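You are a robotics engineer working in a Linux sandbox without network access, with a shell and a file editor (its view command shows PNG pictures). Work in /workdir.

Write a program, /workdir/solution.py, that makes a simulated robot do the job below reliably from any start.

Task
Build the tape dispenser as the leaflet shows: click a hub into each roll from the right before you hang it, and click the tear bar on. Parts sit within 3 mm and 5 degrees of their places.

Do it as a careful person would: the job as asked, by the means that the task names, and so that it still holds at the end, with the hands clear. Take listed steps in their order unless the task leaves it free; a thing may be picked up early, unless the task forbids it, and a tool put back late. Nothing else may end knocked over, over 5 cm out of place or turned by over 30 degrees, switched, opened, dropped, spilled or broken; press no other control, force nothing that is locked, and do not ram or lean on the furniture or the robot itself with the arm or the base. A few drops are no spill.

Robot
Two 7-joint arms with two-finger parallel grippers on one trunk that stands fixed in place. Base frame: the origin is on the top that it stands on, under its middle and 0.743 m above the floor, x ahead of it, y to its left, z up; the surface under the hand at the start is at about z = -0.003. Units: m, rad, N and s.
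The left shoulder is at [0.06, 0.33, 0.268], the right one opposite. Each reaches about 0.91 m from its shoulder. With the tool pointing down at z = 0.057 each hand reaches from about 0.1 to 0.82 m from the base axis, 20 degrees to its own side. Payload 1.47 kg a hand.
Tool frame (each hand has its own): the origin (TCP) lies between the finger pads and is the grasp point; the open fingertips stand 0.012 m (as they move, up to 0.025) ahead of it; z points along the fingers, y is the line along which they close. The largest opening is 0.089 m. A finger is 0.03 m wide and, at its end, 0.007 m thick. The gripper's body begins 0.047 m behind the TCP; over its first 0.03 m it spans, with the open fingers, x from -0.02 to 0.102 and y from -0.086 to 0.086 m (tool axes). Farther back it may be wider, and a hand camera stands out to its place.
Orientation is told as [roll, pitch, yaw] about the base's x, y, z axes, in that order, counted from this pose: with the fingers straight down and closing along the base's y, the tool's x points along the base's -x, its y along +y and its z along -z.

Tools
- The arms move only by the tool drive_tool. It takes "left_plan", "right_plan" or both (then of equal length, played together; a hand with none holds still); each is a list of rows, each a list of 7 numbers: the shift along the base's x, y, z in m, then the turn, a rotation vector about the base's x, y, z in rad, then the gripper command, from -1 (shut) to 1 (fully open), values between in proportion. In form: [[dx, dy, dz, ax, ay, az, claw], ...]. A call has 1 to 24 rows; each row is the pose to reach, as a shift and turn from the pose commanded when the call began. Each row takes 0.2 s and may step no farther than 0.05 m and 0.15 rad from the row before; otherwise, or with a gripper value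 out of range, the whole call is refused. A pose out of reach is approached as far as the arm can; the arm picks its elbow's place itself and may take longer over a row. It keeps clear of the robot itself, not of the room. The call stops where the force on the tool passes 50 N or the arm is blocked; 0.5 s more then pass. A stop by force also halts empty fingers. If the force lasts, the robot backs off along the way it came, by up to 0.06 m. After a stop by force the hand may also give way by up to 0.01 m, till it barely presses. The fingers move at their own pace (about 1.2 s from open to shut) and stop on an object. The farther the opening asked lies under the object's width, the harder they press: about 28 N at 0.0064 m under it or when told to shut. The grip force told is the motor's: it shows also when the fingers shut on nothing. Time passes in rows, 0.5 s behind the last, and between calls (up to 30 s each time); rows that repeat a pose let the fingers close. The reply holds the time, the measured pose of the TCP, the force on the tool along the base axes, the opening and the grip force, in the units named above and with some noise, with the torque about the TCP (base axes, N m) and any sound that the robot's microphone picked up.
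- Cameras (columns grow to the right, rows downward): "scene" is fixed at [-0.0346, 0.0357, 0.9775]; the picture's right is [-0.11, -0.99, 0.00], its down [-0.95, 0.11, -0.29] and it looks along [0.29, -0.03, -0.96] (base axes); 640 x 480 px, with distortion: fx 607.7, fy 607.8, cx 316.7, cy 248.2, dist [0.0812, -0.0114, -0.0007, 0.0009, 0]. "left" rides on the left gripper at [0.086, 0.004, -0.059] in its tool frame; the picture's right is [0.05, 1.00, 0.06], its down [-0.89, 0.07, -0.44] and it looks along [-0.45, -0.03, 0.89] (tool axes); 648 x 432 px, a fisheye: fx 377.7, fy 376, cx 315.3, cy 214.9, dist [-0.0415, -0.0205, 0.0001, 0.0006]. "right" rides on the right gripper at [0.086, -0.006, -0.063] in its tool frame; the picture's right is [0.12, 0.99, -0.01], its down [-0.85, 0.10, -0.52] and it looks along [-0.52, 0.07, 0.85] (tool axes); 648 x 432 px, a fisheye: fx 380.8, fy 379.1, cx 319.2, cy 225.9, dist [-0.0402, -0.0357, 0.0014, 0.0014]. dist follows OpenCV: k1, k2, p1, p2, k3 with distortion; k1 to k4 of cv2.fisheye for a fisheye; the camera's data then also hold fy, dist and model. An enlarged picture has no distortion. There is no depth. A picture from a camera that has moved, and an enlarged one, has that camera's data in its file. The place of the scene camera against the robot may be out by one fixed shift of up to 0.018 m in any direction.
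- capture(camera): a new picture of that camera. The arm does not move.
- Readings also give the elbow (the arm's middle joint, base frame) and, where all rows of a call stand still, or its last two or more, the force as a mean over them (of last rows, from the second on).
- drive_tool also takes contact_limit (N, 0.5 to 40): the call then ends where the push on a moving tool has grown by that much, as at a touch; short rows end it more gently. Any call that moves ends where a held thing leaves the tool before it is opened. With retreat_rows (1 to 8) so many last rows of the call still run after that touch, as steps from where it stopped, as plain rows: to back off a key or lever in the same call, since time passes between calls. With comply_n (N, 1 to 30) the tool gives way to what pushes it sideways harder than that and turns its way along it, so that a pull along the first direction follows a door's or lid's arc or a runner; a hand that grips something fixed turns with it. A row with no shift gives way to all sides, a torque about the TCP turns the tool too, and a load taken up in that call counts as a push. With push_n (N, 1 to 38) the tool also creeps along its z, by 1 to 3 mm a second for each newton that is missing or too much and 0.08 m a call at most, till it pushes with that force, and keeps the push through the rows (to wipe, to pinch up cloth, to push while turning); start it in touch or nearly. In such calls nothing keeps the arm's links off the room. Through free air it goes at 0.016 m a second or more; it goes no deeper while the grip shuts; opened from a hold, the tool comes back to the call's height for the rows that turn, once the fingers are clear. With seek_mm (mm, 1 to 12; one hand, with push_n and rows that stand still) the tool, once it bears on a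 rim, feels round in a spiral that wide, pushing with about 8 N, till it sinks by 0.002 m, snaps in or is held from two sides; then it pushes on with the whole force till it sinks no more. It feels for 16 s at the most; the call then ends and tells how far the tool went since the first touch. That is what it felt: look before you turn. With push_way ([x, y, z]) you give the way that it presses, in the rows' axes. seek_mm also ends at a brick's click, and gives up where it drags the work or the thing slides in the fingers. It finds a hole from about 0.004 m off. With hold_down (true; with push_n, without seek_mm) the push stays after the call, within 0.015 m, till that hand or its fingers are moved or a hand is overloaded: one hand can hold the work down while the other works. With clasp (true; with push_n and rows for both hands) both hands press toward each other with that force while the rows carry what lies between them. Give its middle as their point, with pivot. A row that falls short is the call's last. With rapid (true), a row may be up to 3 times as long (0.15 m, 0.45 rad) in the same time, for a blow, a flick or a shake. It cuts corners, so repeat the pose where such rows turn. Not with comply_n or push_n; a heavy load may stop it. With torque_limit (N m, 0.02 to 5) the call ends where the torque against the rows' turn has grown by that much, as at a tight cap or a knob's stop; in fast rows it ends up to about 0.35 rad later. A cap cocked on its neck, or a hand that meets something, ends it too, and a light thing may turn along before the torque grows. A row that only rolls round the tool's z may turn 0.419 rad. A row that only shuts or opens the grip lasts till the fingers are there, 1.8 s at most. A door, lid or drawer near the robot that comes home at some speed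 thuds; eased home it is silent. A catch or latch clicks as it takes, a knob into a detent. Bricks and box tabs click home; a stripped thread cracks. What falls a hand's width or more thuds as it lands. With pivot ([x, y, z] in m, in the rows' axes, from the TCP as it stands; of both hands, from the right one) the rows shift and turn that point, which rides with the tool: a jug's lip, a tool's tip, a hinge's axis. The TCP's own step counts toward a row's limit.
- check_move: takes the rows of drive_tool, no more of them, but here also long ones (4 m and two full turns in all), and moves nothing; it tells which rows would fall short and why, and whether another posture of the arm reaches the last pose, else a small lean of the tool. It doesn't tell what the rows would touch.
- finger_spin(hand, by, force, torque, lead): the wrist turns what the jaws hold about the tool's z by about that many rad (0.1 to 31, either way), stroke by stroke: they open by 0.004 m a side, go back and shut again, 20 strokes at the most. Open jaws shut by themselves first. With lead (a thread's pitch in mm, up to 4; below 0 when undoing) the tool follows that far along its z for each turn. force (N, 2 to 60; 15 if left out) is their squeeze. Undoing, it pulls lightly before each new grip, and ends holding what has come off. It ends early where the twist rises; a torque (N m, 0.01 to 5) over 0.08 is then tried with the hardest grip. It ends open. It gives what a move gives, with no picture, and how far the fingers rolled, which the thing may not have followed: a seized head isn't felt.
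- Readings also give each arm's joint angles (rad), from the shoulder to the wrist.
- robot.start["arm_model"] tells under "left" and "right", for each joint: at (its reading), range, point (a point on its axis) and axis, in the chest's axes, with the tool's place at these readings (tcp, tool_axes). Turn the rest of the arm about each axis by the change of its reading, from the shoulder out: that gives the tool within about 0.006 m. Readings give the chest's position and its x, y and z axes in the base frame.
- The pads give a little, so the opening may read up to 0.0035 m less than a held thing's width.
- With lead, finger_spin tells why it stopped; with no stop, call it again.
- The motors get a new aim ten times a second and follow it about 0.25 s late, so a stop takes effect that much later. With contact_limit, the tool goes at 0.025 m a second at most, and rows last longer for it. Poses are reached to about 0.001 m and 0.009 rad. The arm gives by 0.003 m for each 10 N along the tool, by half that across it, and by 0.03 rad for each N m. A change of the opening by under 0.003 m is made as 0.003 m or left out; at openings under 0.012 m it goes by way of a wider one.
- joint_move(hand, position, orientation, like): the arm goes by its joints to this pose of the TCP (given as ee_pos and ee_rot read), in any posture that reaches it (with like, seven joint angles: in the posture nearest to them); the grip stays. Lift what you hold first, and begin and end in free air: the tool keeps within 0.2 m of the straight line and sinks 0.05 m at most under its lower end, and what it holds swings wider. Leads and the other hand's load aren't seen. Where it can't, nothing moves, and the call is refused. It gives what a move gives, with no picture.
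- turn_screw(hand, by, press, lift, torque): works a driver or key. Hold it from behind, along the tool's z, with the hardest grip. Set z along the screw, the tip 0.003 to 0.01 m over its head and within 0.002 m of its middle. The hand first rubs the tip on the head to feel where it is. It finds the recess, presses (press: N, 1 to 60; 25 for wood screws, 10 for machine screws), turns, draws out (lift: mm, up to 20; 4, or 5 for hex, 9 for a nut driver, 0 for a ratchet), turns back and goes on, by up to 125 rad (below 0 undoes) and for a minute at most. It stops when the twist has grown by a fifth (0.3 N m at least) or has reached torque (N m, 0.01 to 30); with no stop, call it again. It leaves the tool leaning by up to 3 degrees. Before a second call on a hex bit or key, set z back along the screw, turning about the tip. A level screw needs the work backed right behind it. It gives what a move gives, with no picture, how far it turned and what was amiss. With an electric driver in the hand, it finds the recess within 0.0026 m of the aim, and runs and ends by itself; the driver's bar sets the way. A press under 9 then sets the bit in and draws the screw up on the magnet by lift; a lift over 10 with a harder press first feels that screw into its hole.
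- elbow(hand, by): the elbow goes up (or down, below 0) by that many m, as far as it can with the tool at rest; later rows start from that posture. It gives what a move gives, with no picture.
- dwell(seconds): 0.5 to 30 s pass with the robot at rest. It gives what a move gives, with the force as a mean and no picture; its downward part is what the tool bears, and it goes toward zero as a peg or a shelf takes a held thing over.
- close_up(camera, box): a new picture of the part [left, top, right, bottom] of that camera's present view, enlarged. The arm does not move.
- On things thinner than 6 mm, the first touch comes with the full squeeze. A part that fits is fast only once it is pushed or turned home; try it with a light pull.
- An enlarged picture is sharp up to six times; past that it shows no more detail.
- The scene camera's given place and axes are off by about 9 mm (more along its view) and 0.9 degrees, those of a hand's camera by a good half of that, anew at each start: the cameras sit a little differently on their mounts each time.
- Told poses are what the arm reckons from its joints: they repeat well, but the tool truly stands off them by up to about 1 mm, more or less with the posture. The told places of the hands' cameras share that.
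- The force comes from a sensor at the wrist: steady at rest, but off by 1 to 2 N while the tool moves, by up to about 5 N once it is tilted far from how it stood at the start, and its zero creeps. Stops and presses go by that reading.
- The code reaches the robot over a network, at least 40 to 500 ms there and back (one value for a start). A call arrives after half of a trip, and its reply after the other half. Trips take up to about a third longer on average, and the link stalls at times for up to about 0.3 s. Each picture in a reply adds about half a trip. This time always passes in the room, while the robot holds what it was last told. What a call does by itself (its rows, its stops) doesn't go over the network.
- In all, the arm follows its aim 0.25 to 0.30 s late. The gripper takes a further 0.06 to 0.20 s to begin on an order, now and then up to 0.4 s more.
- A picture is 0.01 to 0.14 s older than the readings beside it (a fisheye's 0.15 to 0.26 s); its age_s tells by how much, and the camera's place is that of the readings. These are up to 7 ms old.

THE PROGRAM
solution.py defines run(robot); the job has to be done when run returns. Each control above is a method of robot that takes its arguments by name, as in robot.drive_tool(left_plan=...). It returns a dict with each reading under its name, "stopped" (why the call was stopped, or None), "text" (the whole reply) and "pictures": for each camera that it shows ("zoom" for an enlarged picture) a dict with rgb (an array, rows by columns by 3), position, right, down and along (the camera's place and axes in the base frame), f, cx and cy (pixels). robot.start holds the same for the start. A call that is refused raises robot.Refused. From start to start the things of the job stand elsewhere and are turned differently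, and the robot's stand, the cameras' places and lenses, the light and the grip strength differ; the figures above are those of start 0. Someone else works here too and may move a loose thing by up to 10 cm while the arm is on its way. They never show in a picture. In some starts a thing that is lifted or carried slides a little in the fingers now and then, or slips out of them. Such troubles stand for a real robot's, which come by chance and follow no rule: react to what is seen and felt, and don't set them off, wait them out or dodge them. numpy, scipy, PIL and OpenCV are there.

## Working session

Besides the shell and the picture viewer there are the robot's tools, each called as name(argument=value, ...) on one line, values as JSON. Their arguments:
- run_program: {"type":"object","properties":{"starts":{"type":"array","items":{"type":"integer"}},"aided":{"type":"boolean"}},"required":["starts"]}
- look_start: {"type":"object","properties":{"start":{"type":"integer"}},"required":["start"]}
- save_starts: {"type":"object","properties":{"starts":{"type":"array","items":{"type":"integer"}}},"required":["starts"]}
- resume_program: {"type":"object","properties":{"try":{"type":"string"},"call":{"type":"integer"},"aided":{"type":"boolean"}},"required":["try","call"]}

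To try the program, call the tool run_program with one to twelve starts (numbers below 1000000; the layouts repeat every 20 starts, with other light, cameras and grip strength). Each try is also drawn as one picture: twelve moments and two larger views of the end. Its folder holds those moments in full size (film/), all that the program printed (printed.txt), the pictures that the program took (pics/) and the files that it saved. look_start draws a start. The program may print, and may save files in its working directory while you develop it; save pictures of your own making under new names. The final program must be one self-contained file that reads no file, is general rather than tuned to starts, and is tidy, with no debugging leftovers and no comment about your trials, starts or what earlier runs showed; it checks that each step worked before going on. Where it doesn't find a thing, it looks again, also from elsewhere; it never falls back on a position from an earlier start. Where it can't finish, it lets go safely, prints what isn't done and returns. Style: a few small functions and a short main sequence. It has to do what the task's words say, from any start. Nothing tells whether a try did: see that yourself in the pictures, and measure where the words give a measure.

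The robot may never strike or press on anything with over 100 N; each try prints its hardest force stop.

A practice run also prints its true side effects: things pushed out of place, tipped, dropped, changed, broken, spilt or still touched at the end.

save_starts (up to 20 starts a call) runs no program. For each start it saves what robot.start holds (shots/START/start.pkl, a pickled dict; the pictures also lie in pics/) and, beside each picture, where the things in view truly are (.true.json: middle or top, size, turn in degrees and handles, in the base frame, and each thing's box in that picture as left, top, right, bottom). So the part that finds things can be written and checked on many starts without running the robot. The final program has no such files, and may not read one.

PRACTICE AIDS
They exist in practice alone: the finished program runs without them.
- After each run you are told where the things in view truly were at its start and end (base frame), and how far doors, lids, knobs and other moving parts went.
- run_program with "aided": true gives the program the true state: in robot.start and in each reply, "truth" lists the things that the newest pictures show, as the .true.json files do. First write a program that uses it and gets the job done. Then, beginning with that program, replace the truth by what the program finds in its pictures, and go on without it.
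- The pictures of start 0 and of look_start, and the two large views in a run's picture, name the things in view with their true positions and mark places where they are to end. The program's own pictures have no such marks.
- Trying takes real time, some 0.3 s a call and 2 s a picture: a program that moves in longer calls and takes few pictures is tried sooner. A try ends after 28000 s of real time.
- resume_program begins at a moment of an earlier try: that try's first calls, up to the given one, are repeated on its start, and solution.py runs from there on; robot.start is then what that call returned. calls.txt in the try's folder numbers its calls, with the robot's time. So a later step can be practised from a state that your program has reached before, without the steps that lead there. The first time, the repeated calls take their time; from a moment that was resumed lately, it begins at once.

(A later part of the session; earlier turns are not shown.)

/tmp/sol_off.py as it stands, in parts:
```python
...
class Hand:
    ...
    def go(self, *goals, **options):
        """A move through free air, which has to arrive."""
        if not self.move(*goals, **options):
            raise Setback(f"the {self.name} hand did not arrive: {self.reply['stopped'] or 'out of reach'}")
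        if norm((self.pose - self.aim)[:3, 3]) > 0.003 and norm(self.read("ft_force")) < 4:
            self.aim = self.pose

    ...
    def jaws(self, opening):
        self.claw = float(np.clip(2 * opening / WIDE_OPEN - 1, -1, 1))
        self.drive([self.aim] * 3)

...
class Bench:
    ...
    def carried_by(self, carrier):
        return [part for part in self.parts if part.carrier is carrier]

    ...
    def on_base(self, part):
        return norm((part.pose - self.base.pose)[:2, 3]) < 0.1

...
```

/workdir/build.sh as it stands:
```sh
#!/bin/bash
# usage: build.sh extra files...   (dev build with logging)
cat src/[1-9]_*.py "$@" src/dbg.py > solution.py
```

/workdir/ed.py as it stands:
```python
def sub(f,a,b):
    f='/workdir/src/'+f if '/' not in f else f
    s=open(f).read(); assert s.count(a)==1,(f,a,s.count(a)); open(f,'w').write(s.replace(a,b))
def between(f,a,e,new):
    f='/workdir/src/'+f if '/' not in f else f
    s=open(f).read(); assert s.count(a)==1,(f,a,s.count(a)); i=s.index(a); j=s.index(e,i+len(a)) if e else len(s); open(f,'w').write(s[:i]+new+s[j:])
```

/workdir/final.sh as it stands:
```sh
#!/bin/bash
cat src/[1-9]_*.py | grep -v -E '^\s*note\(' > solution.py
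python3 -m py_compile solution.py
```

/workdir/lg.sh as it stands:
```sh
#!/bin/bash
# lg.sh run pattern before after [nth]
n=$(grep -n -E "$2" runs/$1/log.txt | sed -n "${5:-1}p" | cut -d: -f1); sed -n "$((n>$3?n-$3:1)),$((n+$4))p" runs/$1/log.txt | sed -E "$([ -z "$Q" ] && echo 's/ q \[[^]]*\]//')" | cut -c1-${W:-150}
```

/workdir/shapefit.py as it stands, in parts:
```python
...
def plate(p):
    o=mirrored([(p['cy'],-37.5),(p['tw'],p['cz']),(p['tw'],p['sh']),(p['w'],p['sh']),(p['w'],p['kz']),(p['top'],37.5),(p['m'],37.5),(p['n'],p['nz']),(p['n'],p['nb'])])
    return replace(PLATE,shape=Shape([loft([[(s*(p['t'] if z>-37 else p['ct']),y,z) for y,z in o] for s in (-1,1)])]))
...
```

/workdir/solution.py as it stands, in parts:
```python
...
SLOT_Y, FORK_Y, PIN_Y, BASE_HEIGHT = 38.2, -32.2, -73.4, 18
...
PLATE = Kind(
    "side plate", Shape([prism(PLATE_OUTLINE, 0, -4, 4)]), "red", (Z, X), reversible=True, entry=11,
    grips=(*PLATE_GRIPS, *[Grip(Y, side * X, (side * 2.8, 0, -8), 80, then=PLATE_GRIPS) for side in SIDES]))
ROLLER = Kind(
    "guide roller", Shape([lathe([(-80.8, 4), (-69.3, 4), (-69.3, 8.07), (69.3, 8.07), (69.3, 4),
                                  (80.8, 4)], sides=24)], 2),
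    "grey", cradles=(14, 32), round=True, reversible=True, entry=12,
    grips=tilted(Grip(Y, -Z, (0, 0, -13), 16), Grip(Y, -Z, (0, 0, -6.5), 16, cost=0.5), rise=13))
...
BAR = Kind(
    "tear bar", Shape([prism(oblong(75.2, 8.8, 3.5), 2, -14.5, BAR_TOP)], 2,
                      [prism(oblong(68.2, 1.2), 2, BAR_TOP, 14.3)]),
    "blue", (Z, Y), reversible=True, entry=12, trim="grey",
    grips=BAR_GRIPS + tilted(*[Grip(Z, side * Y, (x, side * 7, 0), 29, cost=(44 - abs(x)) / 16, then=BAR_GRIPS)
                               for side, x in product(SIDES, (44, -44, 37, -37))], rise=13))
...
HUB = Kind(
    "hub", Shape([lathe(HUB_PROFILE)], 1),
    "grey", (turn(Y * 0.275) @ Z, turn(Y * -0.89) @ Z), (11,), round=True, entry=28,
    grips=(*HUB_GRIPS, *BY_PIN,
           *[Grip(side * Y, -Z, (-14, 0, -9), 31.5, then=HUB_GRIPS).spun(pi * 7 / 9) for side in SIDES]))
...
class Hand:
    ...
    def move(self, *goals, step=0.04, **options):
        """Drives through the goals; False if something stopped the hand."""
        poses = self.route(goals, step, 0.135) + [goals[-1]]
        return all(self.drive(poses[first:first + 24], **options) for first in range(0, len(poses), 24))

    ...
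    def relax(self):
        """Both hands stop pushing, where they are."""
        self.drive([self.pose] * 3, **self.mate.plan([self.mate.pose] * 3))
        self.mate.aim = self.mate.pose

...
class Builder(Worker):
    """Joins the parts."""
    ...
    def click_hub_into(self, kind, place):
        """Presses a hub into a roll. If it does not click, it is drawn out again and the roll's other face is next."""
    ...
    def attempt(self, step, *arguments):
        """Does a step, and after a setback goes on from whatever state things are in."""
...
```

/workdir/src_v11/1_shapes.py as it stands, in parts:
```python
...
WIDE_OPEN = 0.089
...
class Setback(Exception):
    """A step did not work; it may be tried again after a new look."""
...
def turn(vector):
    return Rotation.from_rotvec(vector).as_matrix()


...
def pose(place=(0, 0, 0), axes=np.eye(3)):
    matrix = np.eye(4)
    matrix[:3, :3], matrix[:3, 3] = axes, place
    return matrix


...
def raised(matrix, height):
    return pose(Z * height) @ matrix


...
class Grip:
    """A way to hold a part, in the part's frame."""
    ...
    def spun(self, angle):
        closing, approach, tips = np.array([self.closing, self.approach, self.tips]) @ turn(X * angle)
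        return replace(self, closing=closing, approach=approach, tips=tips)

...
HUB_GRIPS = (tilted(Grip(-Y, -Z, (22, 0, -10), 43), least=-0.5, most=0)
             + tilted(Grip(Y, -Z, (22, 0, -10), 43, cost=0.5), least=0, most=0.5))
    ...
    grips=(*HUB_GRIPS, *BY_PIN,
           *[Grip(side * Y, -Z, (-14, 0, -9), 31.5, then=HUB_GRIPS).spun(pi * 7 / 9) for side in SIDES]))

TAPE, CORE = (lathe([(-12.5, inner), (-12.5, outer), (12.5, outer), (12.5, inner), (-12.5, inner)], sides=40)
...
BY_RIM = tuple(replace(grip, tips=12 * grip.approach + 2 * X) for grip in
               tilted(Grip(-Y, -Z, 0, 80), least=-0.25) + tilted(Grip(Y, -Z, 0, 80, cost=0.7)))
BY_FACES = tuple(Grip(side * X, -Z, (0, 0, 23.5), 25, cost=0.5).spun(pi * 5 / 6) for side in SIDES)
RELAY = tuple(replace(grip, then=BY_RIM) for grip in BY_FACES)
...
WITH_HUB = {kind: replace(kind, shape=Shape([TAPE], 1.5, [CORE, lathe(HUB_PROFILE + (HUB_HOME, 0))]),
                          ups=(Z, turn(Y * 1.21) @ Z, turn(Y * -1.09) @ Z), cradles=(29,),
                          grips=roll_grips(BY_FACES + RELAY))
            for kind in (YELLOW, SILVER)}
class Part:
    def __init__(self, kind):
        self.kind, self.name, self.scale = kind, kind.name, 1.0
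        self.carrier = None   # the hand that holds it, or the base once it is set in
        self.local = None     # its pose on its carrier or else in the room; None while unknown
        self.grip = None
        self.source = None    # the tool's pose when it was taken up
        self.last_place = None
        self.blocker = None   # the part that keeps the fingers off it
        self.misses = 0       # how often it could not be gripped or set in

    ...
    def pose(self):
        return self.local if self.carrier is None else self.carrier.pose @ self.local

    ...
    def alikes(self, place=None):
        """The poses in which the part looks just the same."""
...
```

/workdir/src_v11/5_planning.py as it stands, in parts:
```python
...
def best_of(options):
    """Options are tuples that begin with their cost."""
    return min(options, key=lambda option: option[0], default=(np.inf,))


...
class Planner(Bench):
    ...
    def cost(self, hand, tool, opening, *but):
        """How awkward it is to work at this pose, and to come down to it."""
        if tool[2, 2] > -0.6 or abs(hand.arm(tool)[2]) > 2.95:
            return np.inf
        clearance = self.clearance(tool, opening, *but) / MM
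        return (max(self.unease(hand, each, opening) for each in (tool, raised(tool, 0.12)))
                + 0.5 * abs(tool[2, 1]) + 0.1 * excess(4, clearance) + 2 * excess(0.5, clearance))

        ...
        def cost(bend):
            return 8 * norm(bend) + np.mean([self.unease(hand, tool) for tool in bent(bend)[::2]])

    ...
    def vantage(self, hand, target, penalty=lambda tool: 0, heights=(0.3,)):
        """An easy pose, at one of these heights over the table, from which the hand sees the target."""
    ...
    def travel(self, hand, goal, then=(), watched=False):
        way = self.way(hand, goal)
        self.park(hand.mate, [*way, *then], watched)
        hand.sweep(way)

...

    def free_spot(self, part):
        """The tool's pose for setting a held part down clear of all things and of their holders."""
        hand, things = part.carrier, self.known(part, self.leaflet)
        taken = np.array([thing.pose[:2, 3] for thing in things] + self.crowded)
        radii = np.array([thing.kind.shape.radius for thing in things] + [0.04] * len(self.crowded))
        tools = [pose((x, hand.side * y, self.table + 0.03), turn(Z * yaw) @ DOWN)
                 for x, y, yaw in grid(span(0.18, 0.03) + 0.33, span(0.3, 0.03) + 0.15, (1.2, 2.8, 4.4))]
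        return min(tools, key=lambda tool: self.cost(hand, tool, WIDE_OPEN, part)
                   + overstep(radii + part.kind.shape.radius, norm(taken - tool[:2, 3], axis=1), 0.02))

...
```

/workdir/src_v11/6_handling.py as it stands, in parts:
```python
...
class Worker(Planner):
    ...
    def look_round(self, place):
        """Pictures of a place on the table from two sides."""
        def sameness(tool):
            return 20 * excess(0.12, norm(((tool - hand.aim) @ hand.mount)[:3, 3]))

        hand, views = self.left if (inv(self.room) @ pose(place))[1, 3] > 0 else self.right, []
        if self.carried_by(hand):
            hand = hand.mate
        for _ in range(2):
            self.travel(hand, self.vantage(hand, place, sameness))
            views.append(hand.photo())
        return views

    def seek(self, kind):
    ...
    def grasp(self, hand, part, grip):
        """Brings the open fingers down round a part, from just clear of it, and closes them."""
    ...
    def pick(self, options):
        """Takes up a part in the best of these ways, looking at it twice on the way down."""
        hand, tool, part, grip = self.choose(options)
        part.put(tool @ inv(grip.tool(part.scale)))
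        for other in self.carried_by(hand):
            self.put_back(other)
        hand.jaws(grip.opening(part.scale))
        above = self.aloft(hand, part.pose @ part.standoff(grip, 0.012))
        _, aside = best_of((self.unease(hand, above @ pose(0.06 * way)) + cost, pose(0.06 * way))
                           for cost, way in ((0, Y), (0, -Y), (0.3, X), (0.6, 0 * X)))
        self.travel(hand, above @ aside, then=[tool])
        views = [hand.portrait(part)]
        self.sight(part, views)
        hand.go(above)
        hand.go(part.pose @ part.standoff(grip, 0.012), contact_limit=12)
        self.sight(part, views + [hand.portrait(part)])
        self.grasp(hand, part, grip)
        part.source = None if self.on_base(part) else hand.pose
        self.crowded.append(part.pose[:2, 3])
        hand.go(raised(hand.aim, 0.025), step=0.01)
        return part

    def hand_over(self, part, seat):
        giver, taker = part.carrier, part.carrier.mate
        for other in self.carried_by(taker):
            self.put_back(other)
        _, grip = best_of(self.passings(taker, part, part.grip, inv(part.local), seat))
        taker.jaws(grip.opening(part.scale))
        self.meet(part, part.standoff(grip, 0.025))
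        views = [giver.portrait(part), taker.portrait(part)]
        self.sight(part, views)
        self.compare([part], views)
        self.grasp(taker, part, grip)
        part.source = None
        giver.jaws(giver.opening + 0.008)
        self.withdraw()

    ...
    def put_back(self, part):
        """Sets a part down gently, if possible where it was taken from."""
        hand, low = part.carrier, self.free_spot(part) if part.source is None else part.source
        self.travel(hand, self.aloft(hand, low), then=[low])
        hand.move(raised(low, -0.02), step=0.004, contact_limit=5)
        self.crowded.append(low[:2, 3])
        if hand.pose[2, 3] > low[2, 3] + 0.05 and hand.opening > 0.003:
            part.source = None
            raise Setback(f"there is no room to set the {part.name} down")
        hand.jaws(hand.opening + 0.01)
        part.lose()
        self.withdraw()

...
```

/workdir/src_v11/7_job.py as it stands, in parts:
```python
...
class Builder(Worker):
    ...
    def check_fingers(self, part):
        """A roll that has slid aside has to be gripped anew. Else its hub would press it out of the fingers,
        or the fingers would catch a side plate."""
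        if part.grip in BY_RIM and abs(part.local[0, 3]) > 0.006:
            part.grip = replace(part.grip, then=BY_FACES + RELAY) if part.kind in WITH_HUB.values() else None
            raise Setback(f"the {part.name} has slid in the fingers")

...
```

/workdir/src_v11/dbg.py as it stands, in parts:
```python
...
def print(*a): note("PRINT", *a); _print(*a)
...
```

View /workdir/v/a.png

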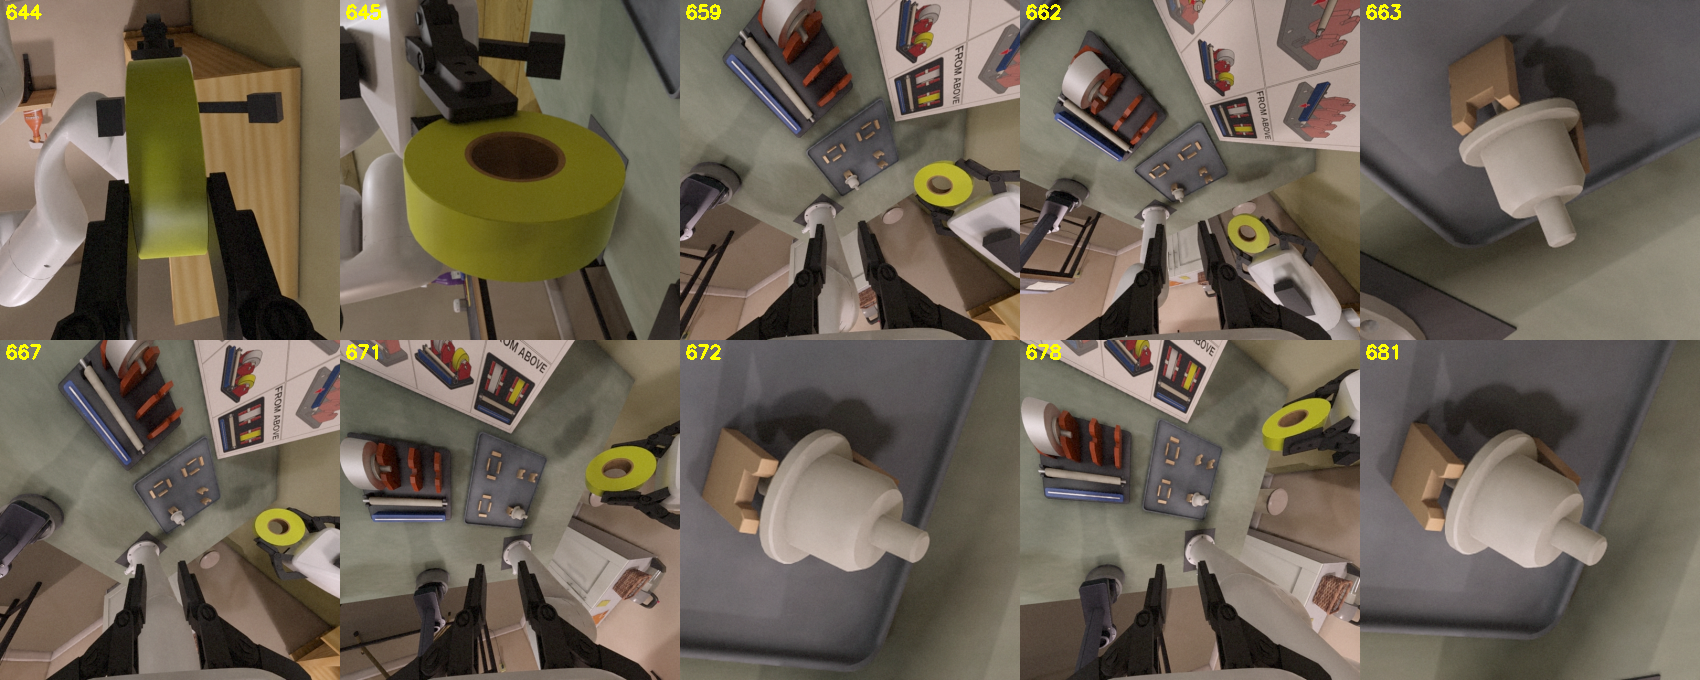

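```bash
cd /workdir && python3 - <<'E'
from ed import *
f='src/7_job.py'
between(f,'''        """A roll that has slid aside has to be gripped anew.''','''            raise Setback(f"the {part.name} has slid in the fingers")''','''        """A roll that has slid has to be gripped anew. From the fingertips, its hub would press it out;
        fingers that stand out far beside it would catch a side plate."""
        (aside, _, ahead), has_hub = abs(part.local[:3, 3]), part.kind in WITH_HUB.values()
        if part.grip in BY_RIM and (aside > 0.006 if has_hub else ahead > 0.016):
            part.grip = replace(part.grip, then=BY_FACES + RELAY) if has_hub else None
''')
f='src/6_handling.py'
sub(f,'''        part.source = None if self.on_base(part) else hand.pose
        self.crowded.append(part.pose[:2, 3])
        hand.go(raised(hand.aim, 0.025), step=0.01)
        return part
''','''        self.lift(part)
        return part

    def lift(self, part):
        """Lifts a gripped part off its place. Fingers that close farther meanwhile are losing it."""
        hand, width = part.carrier, part.carrier.opening
        part.source = None if self.on_base(part) else part.pose
        self.crowded.append(part.pose[:2, 3])
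        hand.go(raised(hand.aim, 0.025), step=0.01)
        if hand.opening < width - 0.002:
            part.grip = None
            raise Setback(f"the {part.name} is slipping from the fingers")
''')
sub(f,'''        self.grasp(taker, part, grip)
        part.source = None
''','''        self.grasp(taker, part, grip)
''')
sub(f,'''        """Sets a part down gently, if possible where it was taken from."""
        hand, low = part.carrier, self.free_spot(part) if part.source is None else part.source
''','''        """Sets a part down gently, if possible where it was taken from."""
        hand, home = part.carrier, best_of(self.homings(part))
        low = home[1] if home[0] < 10 else self.free_spot(part)
''')
sub(f,'''            self.travel(hand, self.vantage(hand, place, sameness))
''','''            self.travel(hand, self.vantage(hand, place, sameness))
            if hand.claw < 1 and not self.carried_by(hand):
                hand.jaws(WIDE_OPEN)
''')
f='src/5_planning.py'
sub(f,'''    def free_spot(self, part):
''','''    def homings(self, part):
        """Options (cost, pose) for setting a held part down as it stood before, however it sits in the fingers."""
        hand, places = part.carrier, [] if part.source is None else part.alikes(part.source)
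        return [(self.cost(hand, tool, hand.opening, part) + 10 * abs(tool[2, 1]), tool)
                for tool in (place @ inv(part.local) for place in places)]

    def free_spot(self, part):
''')
f='src/1_shapes.py'
sub(f,"# the tool's pose when it was taken up","# its pose when it was taken up")
sub(f,'''           *[Grip(side * Y, -Z, (-14, 0, -9), 31.5, then=HUB_GRIPS).spun(pi * 7 / 9) for side in SIDES]))
''','''           *[Grip(side * Y, turn(-Y * lean) @ -Z, (x, 0, -9), 31.5, cost=lean, then=HUB_GRIPS).spun(pi * 7 / 9)
             for side in SIDES for lean, x in ((0, -14), (0.7, -8))]))
''')
E
sed -n '/def check_fingers/,/def line_up/p' src/7_job.py; grep -n "source" src/[1-9]*.py; cat src/dbg.py | head -60; cat src/t_drop.py
```

```text
    def check_fingers(self, part):
        """A roll that has slid has to be gripped anew. From the fingertips, its hub would press it out;
        fingers that stand out far beside it would catch a side plate."""
        (aside, _, ahead), has_hub = abs(part.local[:3, 3]), part.kind in WITH_HUB.values()
        if part.grip in BY_RIM and (aside > 0.006 if has_hub else ahead > 0.016):
            part.grip = replace(part.grip, then=BY_FACES + RELAY) if has_hub else None
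            raise Setback(f"the {part.name} has slid in the fingers")

    def line_up(self, joint):
src/1_shapes.py:334:        self.source = None    # its pose when it was taken up
src/5_planning.py:162:        hand, places = part.carrier, [] if part.source is None else part.alikes(part.source)
src/6_handling.py:146:        part.source = None if self.on_base(part) else part.pose
src/6_handling.py:185:            part.source = None
src/6_handling.py:198:        part.source = None


# ================= development only
import pickle, time, traceback
LOGF = []; KEYS = set()
T0 = time.time()
def fmt(v):
    if isinstance(v, (float, np.floating)): return f"{round(float(v), 3 if abs(v) < 1 else 2 if abs(v) < 10 else 1):g}"
    if isinstance(v, (np.ndarray, list, tuple)): return "[" + " ".join(fmt(x) for x in v) + "]"
    return str(v)
def note(*a): LOGF.append(" ".join(fmt(v) for v in a).replace(".000 ", " ").replace(".000]", "]"))
class Spy:
    def __init__(s, robot): s.r = robot; s.start = robot.start; s.Refused = robot.Refused; s.n = 0
    def __getattr__(s, name):
        def call(**k):
            s.n += 1
            rep = getattr(s.r, name)(**k)
            if name == "drive_tool":
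                h = "left" if "left_plan" in k else "right"
                extra = [l[:150] for l in rep["text"].splitlines() if not l.startswith(("t:", "left_", "right_", "chest", "left joints", "right joints", "head"))]
                new = set(rep) - KEYS; KEYS.update(new)
                if new: note('KEYS', str({k: rep[k] for k in new if k not in ('text', 'pictures')})[:600])
                note(f"  #{s.n}", h[0], rep["t"], np.array(rep[h + "_ee_pos"]) * 1000, rep[h + "_ee_rot"], "F", str(rep[h + "_ft_force"]), "w", rep[h + "_width"] * 1000,
                     "q", str(np.round(rep[h + "_joint angles"], 1).tolist()), {a: b for a, b in k.items() if "plan" not in a} or "", *extra)
            elif name == "joint_move": h = k["hand"]; note(f"  #{s.n} JM", h, rep["t"], np.array(rep[h + "_ee_pos"]) * 1000, rep[h + "_ee_rot"], rep[h + "_joint angles"], rep[h + "_width"], rep["stopped"])
            elif name == "elbow": note(f"  #{s.n} elbow", k["hand"], rep[k["hand"] + "_elbow"])
            return rep
        return call
VIEWS = []
_init = View.__init__
def _spy_init(self, picture, hand):
    _init(self, picture, hand)
    self.index = len(VIEWS)
    state = [(p.name, [k.shape for k in [BASE,LEAFLET,PLATE,ROLLER,BAR,HUB,YELLOW,SILVER,*WITH_HUB.values()]].index(p.kind.shape), p.scale, p.pose, p.carrier and p.carrier.name) for p in [BENCH[0].base, BENCH[0].leaflet, *BENCH[0].parts]] if BENCH else None
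    VIEWS.append(dict(pic={k: v for k, v in picture.items() if k != "rgb"}, hand=hand.name, told=hand.told_mount, mount=hand.mount, opening=hand.opening, state=state, balance=hand.balance, room=BENCH[0].room, grippers=self.grippers, call=getattr(hand.robot, "n", 0)))
    note("  view", self.index, hand.name)
View.__init__ = _spy_init
BENCH = []
_binit = Bench.__init__
def _spy_bench(self, robot): _binit(self, robot); BENCH[:] = [self]
Bench.__init__ = _spy_bench
_run, _print = run, print
def print(*a): note("PRINT", *a); _print(*a)
def run(robot):
    try: _run(Spy(robot))
    except Exception as e: note(traceback.format_exc()); _print('EXC', repr(e)[:200])
    finally:
        for p in [BENCH[0].base, *BENCH[0].parts] if BENCH else []:
            if p.pose is not None: note("END", p.name, p.pose[:3, 3] * 1000, p.pose[:3, 0], p.scale)
        open("log.txt", "w").write("\n".join(LOGF) + "\n"); pickle.dump(VIEWS, open("views.pkl", "wb"))
        _print("real", round(time.time() - T0), "cpu", round(time.process_time()))


# ================= development only: lets go of some parts on purpose, to try the recovery
_drive, DROPS = Hand.drive, {}
def _faulty(self, poses, **options):
    if not DROPS:
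        rng = np.random.default_rng(int(self.robot.start["pictures"]["scene"]["rgb"].sum()) + SALT)
        DROPS.update({str(k): int(rng.integers(2, 6)) for k in rng.choice(DROP_KINDS, DROP_COUNT, replace=False)}, x=0)
        note("DROPS", DROPS)
    arrived = _drive(self, poses, **options)
    for part in BENCH[0].carried_by(self):
        key = part.kind.name.split()[-1] + "+" * (part.kind in WITH_HUB.values())
        if arrived and self.claw == -1 and DROPS.get(key, 0) > 0:
            DROPS[key] -= 1
            if not DROPS[key]:
                print("DROP", key, (self.pose[:3, 3] * 1000).round())
                self.jaws(self.opening + 0.012); self.jaws(0)
                self.reply = dict(self.reply, stopped="the held thing left the tool"); self.aim = self.pose
                return False
    return arrived
Hand.drive = _faulty
SALT, DROP_COUNT, DROP_KINDS = 1, 3, ["plate", "roller", "bar", "hub", "roll", "roll+"]
```

```bash
cd /workdir && cat > src/t_back.py <<'E'


# ================= development only: tries setting parts back, and the leaning hub grip
def run(robot):
    b = Builder(robot); rolls = b.attempt(b.survey)
    _press, once = Builder.press, [1]
    def weak(self, part, target, outward):
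        if not once: return _press(self, part, target, outward)
        once.pop(); hand = part.carrier; out = target.pose[:3, :3] @ outward
        hand.move(pose(-out * 0.02) @ hand.aim, step=0.002, contact_limit=7); hand.relax()
        return False
    Builder.press = weak
    try: b.click_hub_into(rolls[0], (-45.8, SLOT_Y, 51))
    except Setback as e: print("test", e)
    for p in b.parts:
        if p.carrier in b.hands: p.grip = None
    b.attempt(b.recover)
    print("test put back")
    b.attempt(b.click_hub_into, rolls[0], (-45.8, SLOT_Y, 51))
    b.attempt(b.finish)
    print("test lean")
    HUB.grips = tuple(g for g in HUB.grips if g.then and g.cost > 0.5)
    b.attempt(b.take, HUB, b.hands)
    b.attempt(b.finish)
    for kind in (PLATE, ROLLER, BAR):
        b.attempt(b.take, kind, b.hands); b.attempt(b.finish)
E
./build.sh src/t_back.py && python3 -m py_compile solution.py
```

```text
(no output)
```

run_program(starts=[613,612,607,603])

```text
start 613: the program ran to its end; ended at 751 s after 394 calls; force stops 0; side effects: none; picture: runs/053_start613/film.png
truly, at the start (base frame, m): tape dispenser base middle [0.335, -0.002, 0.023], turned -95.0 degrees; side plate middle [0.485, 0.307, 0.043], turned 69.0 degrees; side plate middle [0.47, 0.239, 0.043], turned 85.0 degrees; side plate middle [0.45, 0.214, 0.043], turned 69.0 degrees; side plate middle [0.432, 0.167, 0.043], turned 69.0 degrees; guide roller middle [0.374, 0.269, 0.021], turned 159.0 degrees; silver reflective tape roll middle [0.389, -0.207, 0.045], turned 168.0 degrees; yellow reflective tape roll middle [0.275, -0.184, 0.045], turned 168.0 degrees; tear bar middle [0.324, 0.293, 0.02], turned -104.0 degrees; tape hub middle [0.367, -0.31, 0.032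], turned -12.0 degrees; tape hub middle [0.253, -0.286, 0.032], turned -12.0 degrees; tape dispenser leaflet middle [0.605, -0.067, 0.132], turned -102.0 degrees; reflective tape tray middle [0.32, -0.249, 0.017], turned -102.0 degrees; dispenser parts tray middle [0.398, 0.26, 0.012], turned -111.0 degrees
truly, at the end (base frame, m): tape dispenser base middle [0.335, -0.002, 0.023], turned -95.0 degrees; side plate middle [0.484, 0.308, 0.043], turned 69.0 degrees; side plate middle [0.47, 0.24, 0.043], turned 85.0 degrees; side plate middle [0.449, 0.214, 0.043], turned 69.0 degrees; side plate middle [0.432, 0.167, 0.043], turned -111.0 degrees; guide roller middle [0.374, 0.269, 0.021], turned 159.0 degrees; silver reflective tape roll middle [0.388, -0.207, 0.045], turned 168.0 degrees; yellow reflective tape roll middle [0.275, -0.183, 0.045], turned 168.0 degrees; tear bar middle [0.323, 0.295, 0.02], turned 76.0 degrees; tape hub middle [0.367, -0.312, 0.032], turned -12.0 degrees; tape hub middle [0.389, -0.204, 0.045], turned 167.0 degrees; dispenser parts tray middle [0.397, 0.26, 0.012], turned -111.0 degrees; tape dispenser leaflet middle [0.605, -0.067, 0.132], turned -102.0 degrees; reflective tape tray middle [0.32, -0.249, 0.017], turned -102.0 degrees
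test the hub does not click in from this side
test put back
Setback: the hub does not click in from this side.
test lean
real 1113 cpu 122

start 612: the program ran to its end; ended at 816 s after 386 calls; force stops 0; side effects: none; picture: runs/053_start612/film.png
truly, at the start (base frame, m): tape dispenser base middle [0.372, -0.022, 0.019], turned 2.0 degrees; side plate middle [0.372, 0.319, 0.04], turned 99.0 degrees; side plate middle [0.38, 0.266, 0.04], turned 99.0 degrees; side plate middle [0.391, 0.232, 0.04], turned 104.0 degrees; side plate middle [0.4, 0.19, 0.04], turned 103.0 degrees; guide roller middle [0.302, 0.224, 0.013], turned -178.0 degrees; silver reflective tape roll middle [0.448, -0.204, 0.043], turned -171.0 degrees; yellow reflective tape roll middle [0.327, -0.224, 0.043], turned -172.0 degrees; tear bar middle [0.223, 0.228, 0.01], turned -70.0 degrees; tape hub middle [0.466, -0.315, 0.029], turned -171.0 degrees; tape hub middle [0.344, -0.335, 0.029], turned -171.0 degrees; reflective tape tray middle [0.396, -0.272, 0.013], turned -81.0 degrees; tape dispenser leaflet middle [0.614, -0.014, 0.127], turned -81.0 degrees; dispenser parts tray middle [0.315, 0.23, 0.008], turned -81.0 degrees
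truly, at the end (base frame, m): tape dispenser base middle [0.372, -0.022, 0.019], turned 2.0 degrees; side plate middle [0.372, 0.319, 0.04], turned 99.0 degrees; side plate middle [0.38, 0.266, 0.04], turned 99.0 degrees; side plate middle [0.392, 0.232, 0.04], turned 104.0 degrees; side plate middle [0.399, 0.191, 0.04], turned -77.0 degrees; guide roller middle [0.304, 0.225, 0.013], turned -166.0 degrees; silver reflective tape roll middle [0.448, -0.204, 0.043], turned -172.0 degrees; yellow reflective tape roll middle [0.327, -0.224, 0.043], turned -172.0 degrees; tear bar middle [0.148, 0.12, 0.018], turned -19.0 degrees; tape hub middle [0.447, -0.202, 0.043], turned -172.0 degrees; tape hub middle [0.188, -0.143, 0.013], turned -121.0 degrees; reflective tape tray middle [0.396, -0.272, 0.013], turned -81.0 degrees; tape dispenser leaflet middle [0.614, -0.014, 0.127], turned -81.0 degrees; dispenser parts tray middle [0.315, 0.23, 0.008], turned -81.0 degrees; small orange t-shirt middle [0.232, 0.552, 0.029], its own corners (two of the hem, then the upper outer ends) [[0.153, 0.523, 0.0], [0.217, 0.552, -0.001], [0.294, 0.456, -0.001], [0.164, 0.615, -0.001]], the middle of its top edge [0.312, 0.538, 0.003], 20% lying open; small orange t-shirt middle [0.404, 0.566, 0.029], its own corners (two of the hem, then the upper outer ends) [[0.377, 0.553, -0.001], [0.404, 0.548, -0.001], [0.482, 0.493, -0.001], [0.375, 0.663, -0.001]], the middle of its top edge [0.442, 0.602, 0.0], 20% lying open
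test the hub does not click in from this side
test put back
Setback: the hub does not click in from this side.
test lean
real 1193 cpu 114

start 607: the program ran to its end; ended at 691 s after 335 calls; force stops 0; side effects: none; picture: runs/053_start607/film.png
truly, at the start (base frame, m): tape dispenser base middle [0.271, -0.006, 0.021], turned 148.0 degrees; side plate middle [0.462, 0.283, 0.041], turned 78.0 degrees; side plate middle [0.45, 0.256, 0.041], turned 66.0 degrees; side plate middle [0.441, 0.183, 0.041], turned 78.0 degrees; side plate middle [0.429, 0.16, 0.041], turned 75.0 degrees; guide roller middle [0.356, 0.227, 0.019], turned 168.0 degrees; silver reflective tape roll middle [0.354, -0.219, 0.043], turned -5.0 degrees; yellow reflective tape roll middle [0.235, -0.209, 0.043], turned -5.0 degrees; tear bar middle [0.293, 0.211, 0.011], turned -113.0 degrees; tape hub middle [0.345, -0.327, 0.03], turned -5.0 degrees; tape hub middle [0.227, -0.317, 0.03], turned 175.0 degrees; dispenser parts tray middle [0.381, 0.221, 0.009], turned -102.0 degrees; tape dispenser leaflet middle [0.574, -0.063, 0.129], turned -100.0 degrees; reflective tape tray middle [0.29, -0.27, 0.014], turned -95.0 degrees; small orange t-shirt middle [0.592, 0.508, 0.031], its own corners (two of the hem, then the upper outer ends) [[0.561, 0.505, 0.002], [0.585, 0.491, 0.001], [0.638, 0.411, 0.001], [0.599, 0.608, 0.002]], the middle of its top edge [0.64, 0.527, 0.002], 20% lying open; ironing tub middle [0.506, 0.527, 0.038], turned -102.0 degrees
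truly, at the end (base frame, m): tape dispenser base middle [0.271, -0.006, 0.021], turned 148.0 degrees; side plate middle [0.462, 0.283, 0.041], turned 78.0 degrees; side plate middle [0.45, 0.256, 0.041], turned 66.0 degrees; side plate middle [0.441, 0.183, 0.041], turned 78.0 degrees; side plate middle [0.429, 0.16, 0.041], turned 75.0 degrees; guide roller middle [0.356, 0.227, 0.019], turned 168.0 degrees; silver reflective tape roll middle [0.355, -0.218, 0.043], turned -5.0 degrees; yellow reflective tape roll middle [0.235, -0.208, 0.043], turned -5.0 degrees; tear bar middle [0.293, 0.211, 0.011], turned -113.0 degrees; tape hub middle [0.355, -0.215, 0.043], turned 175.0 degrees; tape hub middle [0.227, -0.316, 0.03], turned 175.0 degrees; dispenser parts tray middle [0.381, 0.221, 0.009], turned -102.0 degrees; reflective tape tray middle [0.291, -0.269, 0.014], turned -95.0 degrees; tape dispenser leaflet middle [0.574, -0.063, 0.129], turned -100.0 degrees
test the hub does not click in from this side
test put back
Setback: the hub does not click in from this side.
Setback: the hub is not in the hand as it should be.
test lean
Setback: no hand gets there.
Setback: no hand gets there.
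Setback: no hand gets there.
Setback: no hand gets there.
Setback: no hand gets there.
Setback: no hand gets there.
Setback: no hand gets there.
Setback: no hand gets there.
Setback: no hand gets there.
Setback: no hand gets there.
Setback: no hand gets there.
Setback: no hand gets there.
EXC Setback('too many setbacks')
real 1116 cpu 143

start 603: the program ran to its end; ended at 855 s after 375 calls; force stops 0; side effects: none; picture: runs/053_start603/film.png
truly, at the start (base frame, m): tape dispenser base middle [0.252, 0.049, 0.015], turned -84.0 degrees; side plate middle [0.498, 0.304, 0.033], turned 71.0 degrees; side plate middle [0.479, 0.281, 0.033], turned 59.0 degrees; side plate middle [0.468, 0.215, 0.033], turned 71.0 degrees; side plate middle [0.453, 0.171, 0.033], turned 71.0 degrees; guide roller middle [0.395, 0.265, 0.013], turned 161.0 degrees; silver reflective tape roll middle [0.334, -0.187, 0.036], turned 173.0 degrees; yellow reflective tape roll middle [0.226, -0.174, 0.036], turned 172.0 degrees; tear bar middle [0.347, 0.292, 0.012], turned 83.0 degrees; tape hub middle [0.322, -0.285, 0.023], turned 173.0 degrees; tape hub middle [0.213, -0.271, 0.023], turned 173.0 degrees; tape dispenser leaflet middle [0.603, 0.008, 0.125], turned -104.0 degrees; dispenser parts tray middle [0.418, 0.257, 0.005], turned -109.0 degrees; reflective tape tray middle [0.273, -0.231, 0.009], turned -97.0 degrees; small orange t-shirt middle [0.457, 0.578, 0.028], its own corners (two of the hem, then the upper outer ends) [[0.373, 0.585, -0.001], [0.444, 0.585, -0.002], [0.474, 0.466, -0.003], [0.42, 0.664, -0.003]], the middle of its top edge [0.524, 0.533, 0.001], 20% lying open; ironing tub middle [0.535, 0.545, 0.031], turned -105.0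 degrees
truly, at the end (base frame, m): tape dispenser base middle [0.252, 0.049, 0.015], turned -84.0 degrees; side plate middle [0.498, 0.304, 0.033], turned 71.0 degrees; side plate middle [0.478, 0.282, 0.033], turned 59.0 degrees; side plate middle [0.468, 0.215, 0.033], turned 71.0 degrees; side plate middle [0.453, 0.171, 0.033], turned 71.0 degrees; guide roller middle [0.395, 0.265, 0.013], turned 161.0 degrees; silver reflective tape roll middle [0.333, -0.187, 0.036], turned 172.0 degrees; yellow reflective tape roll middle [0.226, -0.173, 0.036], turned 172.0 degrees; tear bar middle [0.346, 0.29, 0.012], turned -98.0 degrees; tape hub middle [0.333, -0.184, 0.036], turned 172.0 degrees; tape hub middle [0.291, -0.144, 0.015], turned -51.0 degrees; dispenser parts tray middle [0.418, 0.257, 0.005], turned -109.0 degrees; tape dispenser leaflet middle [0.603, 0.008, 0.125], turned -104.0 degrees; reflective tape tray middle [0.273, -0.231, 0.009], turned -97.0 degrees; small orange t-shirt middle [0.457, 0.578, 0.028], its own corners (two of the hem, then the upper outer ends) [[0.373, 0.585, -0.001], [0.444, 0.585, -0.002], [0.474, 0.466, -0.003], [0.42, 0.664, -0.003]], the middle of its top edge [0.524, 0.533, 0.001], 20% lying open
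test the hub does not click in from this side
test put back
Setback: the hub does not click in from this side.
test lean
real 1188 cpu 113
```

```bash
cd /workdir && W=150 ./lg.sh 053_start607 "hub is not in the hand" 42 16; grep -h "^CLICK" runs/053_*/log.txt
```

```text
  #190 r 419.4 [337.6 41.5 197.7] [-1.32 -0.396 -3.1] F [-23.7, -2.2, 16.8] w 15.8 
P 28.1 32.7
  #191 r 420.5 [338.3 41.8 197] [-1.32 -0.396 -3.1] F [-25.8, -2.2, 18.3] w 15.8 
P 30.6 32.9
  #192 r 421.6 [340.1 42.7 197] [-1.32 -0.394 -3.09] F [-28.7, -2.7, 20.3] w 15.8 
P 34 32.7
  #193 r 422.7 [341.1 43.1 196.2] [-1.32 -0.397 -3.09] F [-30.7, -3.1, 22.1] w 15.8 
P 36.6 32.6
CLICK False 36.6 27.5
  #194 l 424.1 [370.4 64.6 182] [-1.28 0.387 0.037] F [2.3, 0.2, -2.7] w 81.5 
  #195 l 425.3 [370.3 64.5 182] [-1.28 0.387 0.037] F [2.3, 0.2, -2.8] w 81.5 
  #196 l 426.7 [370.3 64.5 182] [-1.28 0.387 0.037] F [2.3, 0.1, -2.9] w 81.5 
  #197 l 427.9 [370.3 64.5 182] [-1.28 0.387 0.037] F [2.4, 0.3, -2.8] w 81.5 
  #198 r 429.9 [341.3 43.5 195.8] [-1.32 -0.395 -3.09] F [-2.9, -0.9, 1.2] w 9.9 
  view 40 left
fits silver roll [0.767]
fits silver roll [0.665 0.459 0.695 0.772 0.771 0.42]
hold silver roll 0.767 0.772 [1.13 -0.013 -1.99] [-0.024 -0.014 -0.007] [0.967 0.026 5.38]
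  #200 r 433.6 [295.4 41.2 215.1] [-1.32 -0.395 -3.09] F [-0.1, -0.3, 0.0] w 9.9 
PRINT Setback: the hub does not click in from this side.
  #201 l 434.9 [369.9 64.1 182.3] [-1.28 0.388 0.035] F [0.1, -0.2, -1.1] w 81.5 
  #202 r 436.2 [295.7 41.2 215.1] [-1.32 -0.395 -3.09] F [-0.1, -0.4, 0.0] w 9.9 
  #203 l 437.9 [374.5 132.1 200.7] [-1.28 0.388 0.035] F [0.2, 0.1, -1.2] w 81.5 
  #204 r 439.6 [306.1 -26.6 230.9] [-1.32 -0.394 -3.09] F [-0.1, -0.2, 0.1] w 9.9 
chose 1.51 right [0.353 -0.089 0.243] [1.22 -0.524 0] 0.02
chose 2.08 left [0.24 0.22 0.219] [-0.486 -0.025 0] -0.916
  #205 l 444.4 [276.7 196.2 213.6] [-0.63 -0.353 -0.457] F [0.1, 0.0, -1.3] w 81.5 
  #206 l 446.5 [239.6 220.4 219.6] [-0.295 -0.389 -0.855] F [-0.2, -0.1, -1.0] w 81.5 
  #207 r 450 [326.5 -53.5 236.6] [-0.52 -1.24 2.03] F [-0.2, -0.3, 0.2] w 9.9 
  #208 r 453.6 [349.2 -82.4 241.9] [1.24 -0.639 -0.155] F [-0.4, -0.2, 0.2] w 9.9 
  #209 r 455.3 [353.7 -89.1 243.3] [1.31 -0.414 -0.298] F [-0.2, 0.0, 0.1] w 9.9 
  #210 l 458.6 [319.9 81.9 203.9] [-1.3 -0.419 -0.311] F [0.1, 0.0, -0.9] w 81.5 
  #211 r 460.1 [380.6 -26.4 225.4] [1.3 -0.414 -0.298] F [-0.4, -0.3, 0.0] w 9.9 
  #212 l 461.8 [307.4 14.6 186.2] [-1.3 -0.417 -0.311] F [-0.2, 0.1, -0.8] w 81.5 
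  view 41 left
  view 42 right
fits silver roll [0.877]
fits silver roll [0.877 0.34 0.224 0.878 0.877 0.449]
hold silver roll 0.877 0.878 [-0.418 0.018 -0.28] [-0.025 0.012 0.016] [0.549 0.044 5.1]
fits hub [0.196]
fits hub [0.196 0.196 0.196 0.196 0.196 0.196]
hold hub 0.196 0.196 [0 0 0] [0 -0 -0] [29.7 -1.34 14.6]
PRINT Setback: the hub is not in the hand as it should be.
  #215 l 464.9 [307.6 14.8 186.5] [-1.3 -0.417 -0.311] F [0.0, 0.0, -1.0] w 81.5 
  #216 r 466.2 [380.5 -26.7 225.4] [1.31 -0.414 -0.298] F [-0.5, -0.2, 0.1] w 9.9 
  #217 l 467.9 [320.1 81.7 203.5] [-1.3 -0.419 -0.311] F [0.0, 0.1, -1.3] w 81.5 
  #218 r 469.6 [354.2 -89 242.8] [1.31 -0.414 -0.298] F [-0.4, -0.2, 0.1] w 9.9 
chose 1.99 left [0.29 0.22 0.219] [-0.461 0.05 0] -1.59
  #219 l 473.7 [295.3 193.7 216.4] [-0.215 -0.585 -1.35] F [0.3, -0.3, -1.3] w 81.5 
  #220 l 475.5 [289.1 219.9 219.7] [-0.046 -0.455 -1.58] F [0.0, -0.2, -1.6] w 81.5 
  #221 r 479 [350.8 -202 204.1] [0.238 -0.571 0.75] F [-0.3, 0.0, 0.1] w 9.9 
  #222 r 482.3 [347.4 -297 170.3] [0.007 -0.005 1.5] F [-0.2, -0.2, 0.0] w 9.9 
  #223 r 487.8 [347.2 -296.4 76.2] [0.007 -0.005 1.5] F [-0.4, -0.1, 0.3] w 9.9 {'contact_limit': 5}
KEYS {'stopped in row 7 (right hand)': "the force on the tool changed by as much as was asked; the commanded pose now lies on the row's line, as far a
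  #224 r 489.8 [347.5 -297 57.7] [0.007 -0.005 1.5] F [-0.5, -0.3, 1.3] w 9.9 {'contact_limit': 5} stopped in row 7 (right hand): the force on the too
  #225 r 491.5 [347.4 -297 58] [0.007 -0.005 1.5] F [-1.0, -0.2, 1.2] w 19.5 
  #226 r 493.2 [348.2 -297.6 128] [0.007 -0.005 1.5] F [-0.5, 0.0, 0.2] w 19.5 
  #227 r 494.3 [347.6 -297.5 159.5] [0.007 -0.005 1.5] F [-0.2, -0.3, 0.1] w 19.5 
chose 2 right [0.34 -0.36 0.299] [-0.065 0.009 0] 1.57
CLICK False 28.1 27.4
CLICK True 25.2 26.9
CLICK False 36.6 27.5
CLICK True 26.8 27.5
CLICK False 37.5 26.9
CLICK True 26 27
CLICK False 29.1 26.4
CLICK True 24 27
```

```bash
cd /workdir && ./final.sh && cp solution.py final_v12.py && rm -rf src_v12 && cp -r src src_v12 && md5sum solution.py && wc -l solution.py && awk 'length>120' solution.py | wc -l; grep -n -E "note\(|open\(|pickle|truth|development" solution.py; tail -16 solution.py
```

```text
e660147c0ab89fad5d42ee6dacb538bb  solution.py
1738 solution.py
0
        yield roll.name, builder.fill, WITH_HUB[roll], (x, SLOT_Y, 51)


def run(robot):
    builder = Builder(robot)
    try:
        rolls = builder.attempt(builder.survey)
        builder.todo = list(leaflet_steps(builder, rolls))
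        while builder.todo:
            builder.attempt(builder.advance)
        print("The tape dispenser is built.")
    except Setback:
        print("Not done:", ", ".join(step[0] for step in builder.todo))
    if builder.room is not None:
        with suppress(Setback):
            builder.attempt(builder.finish)
```

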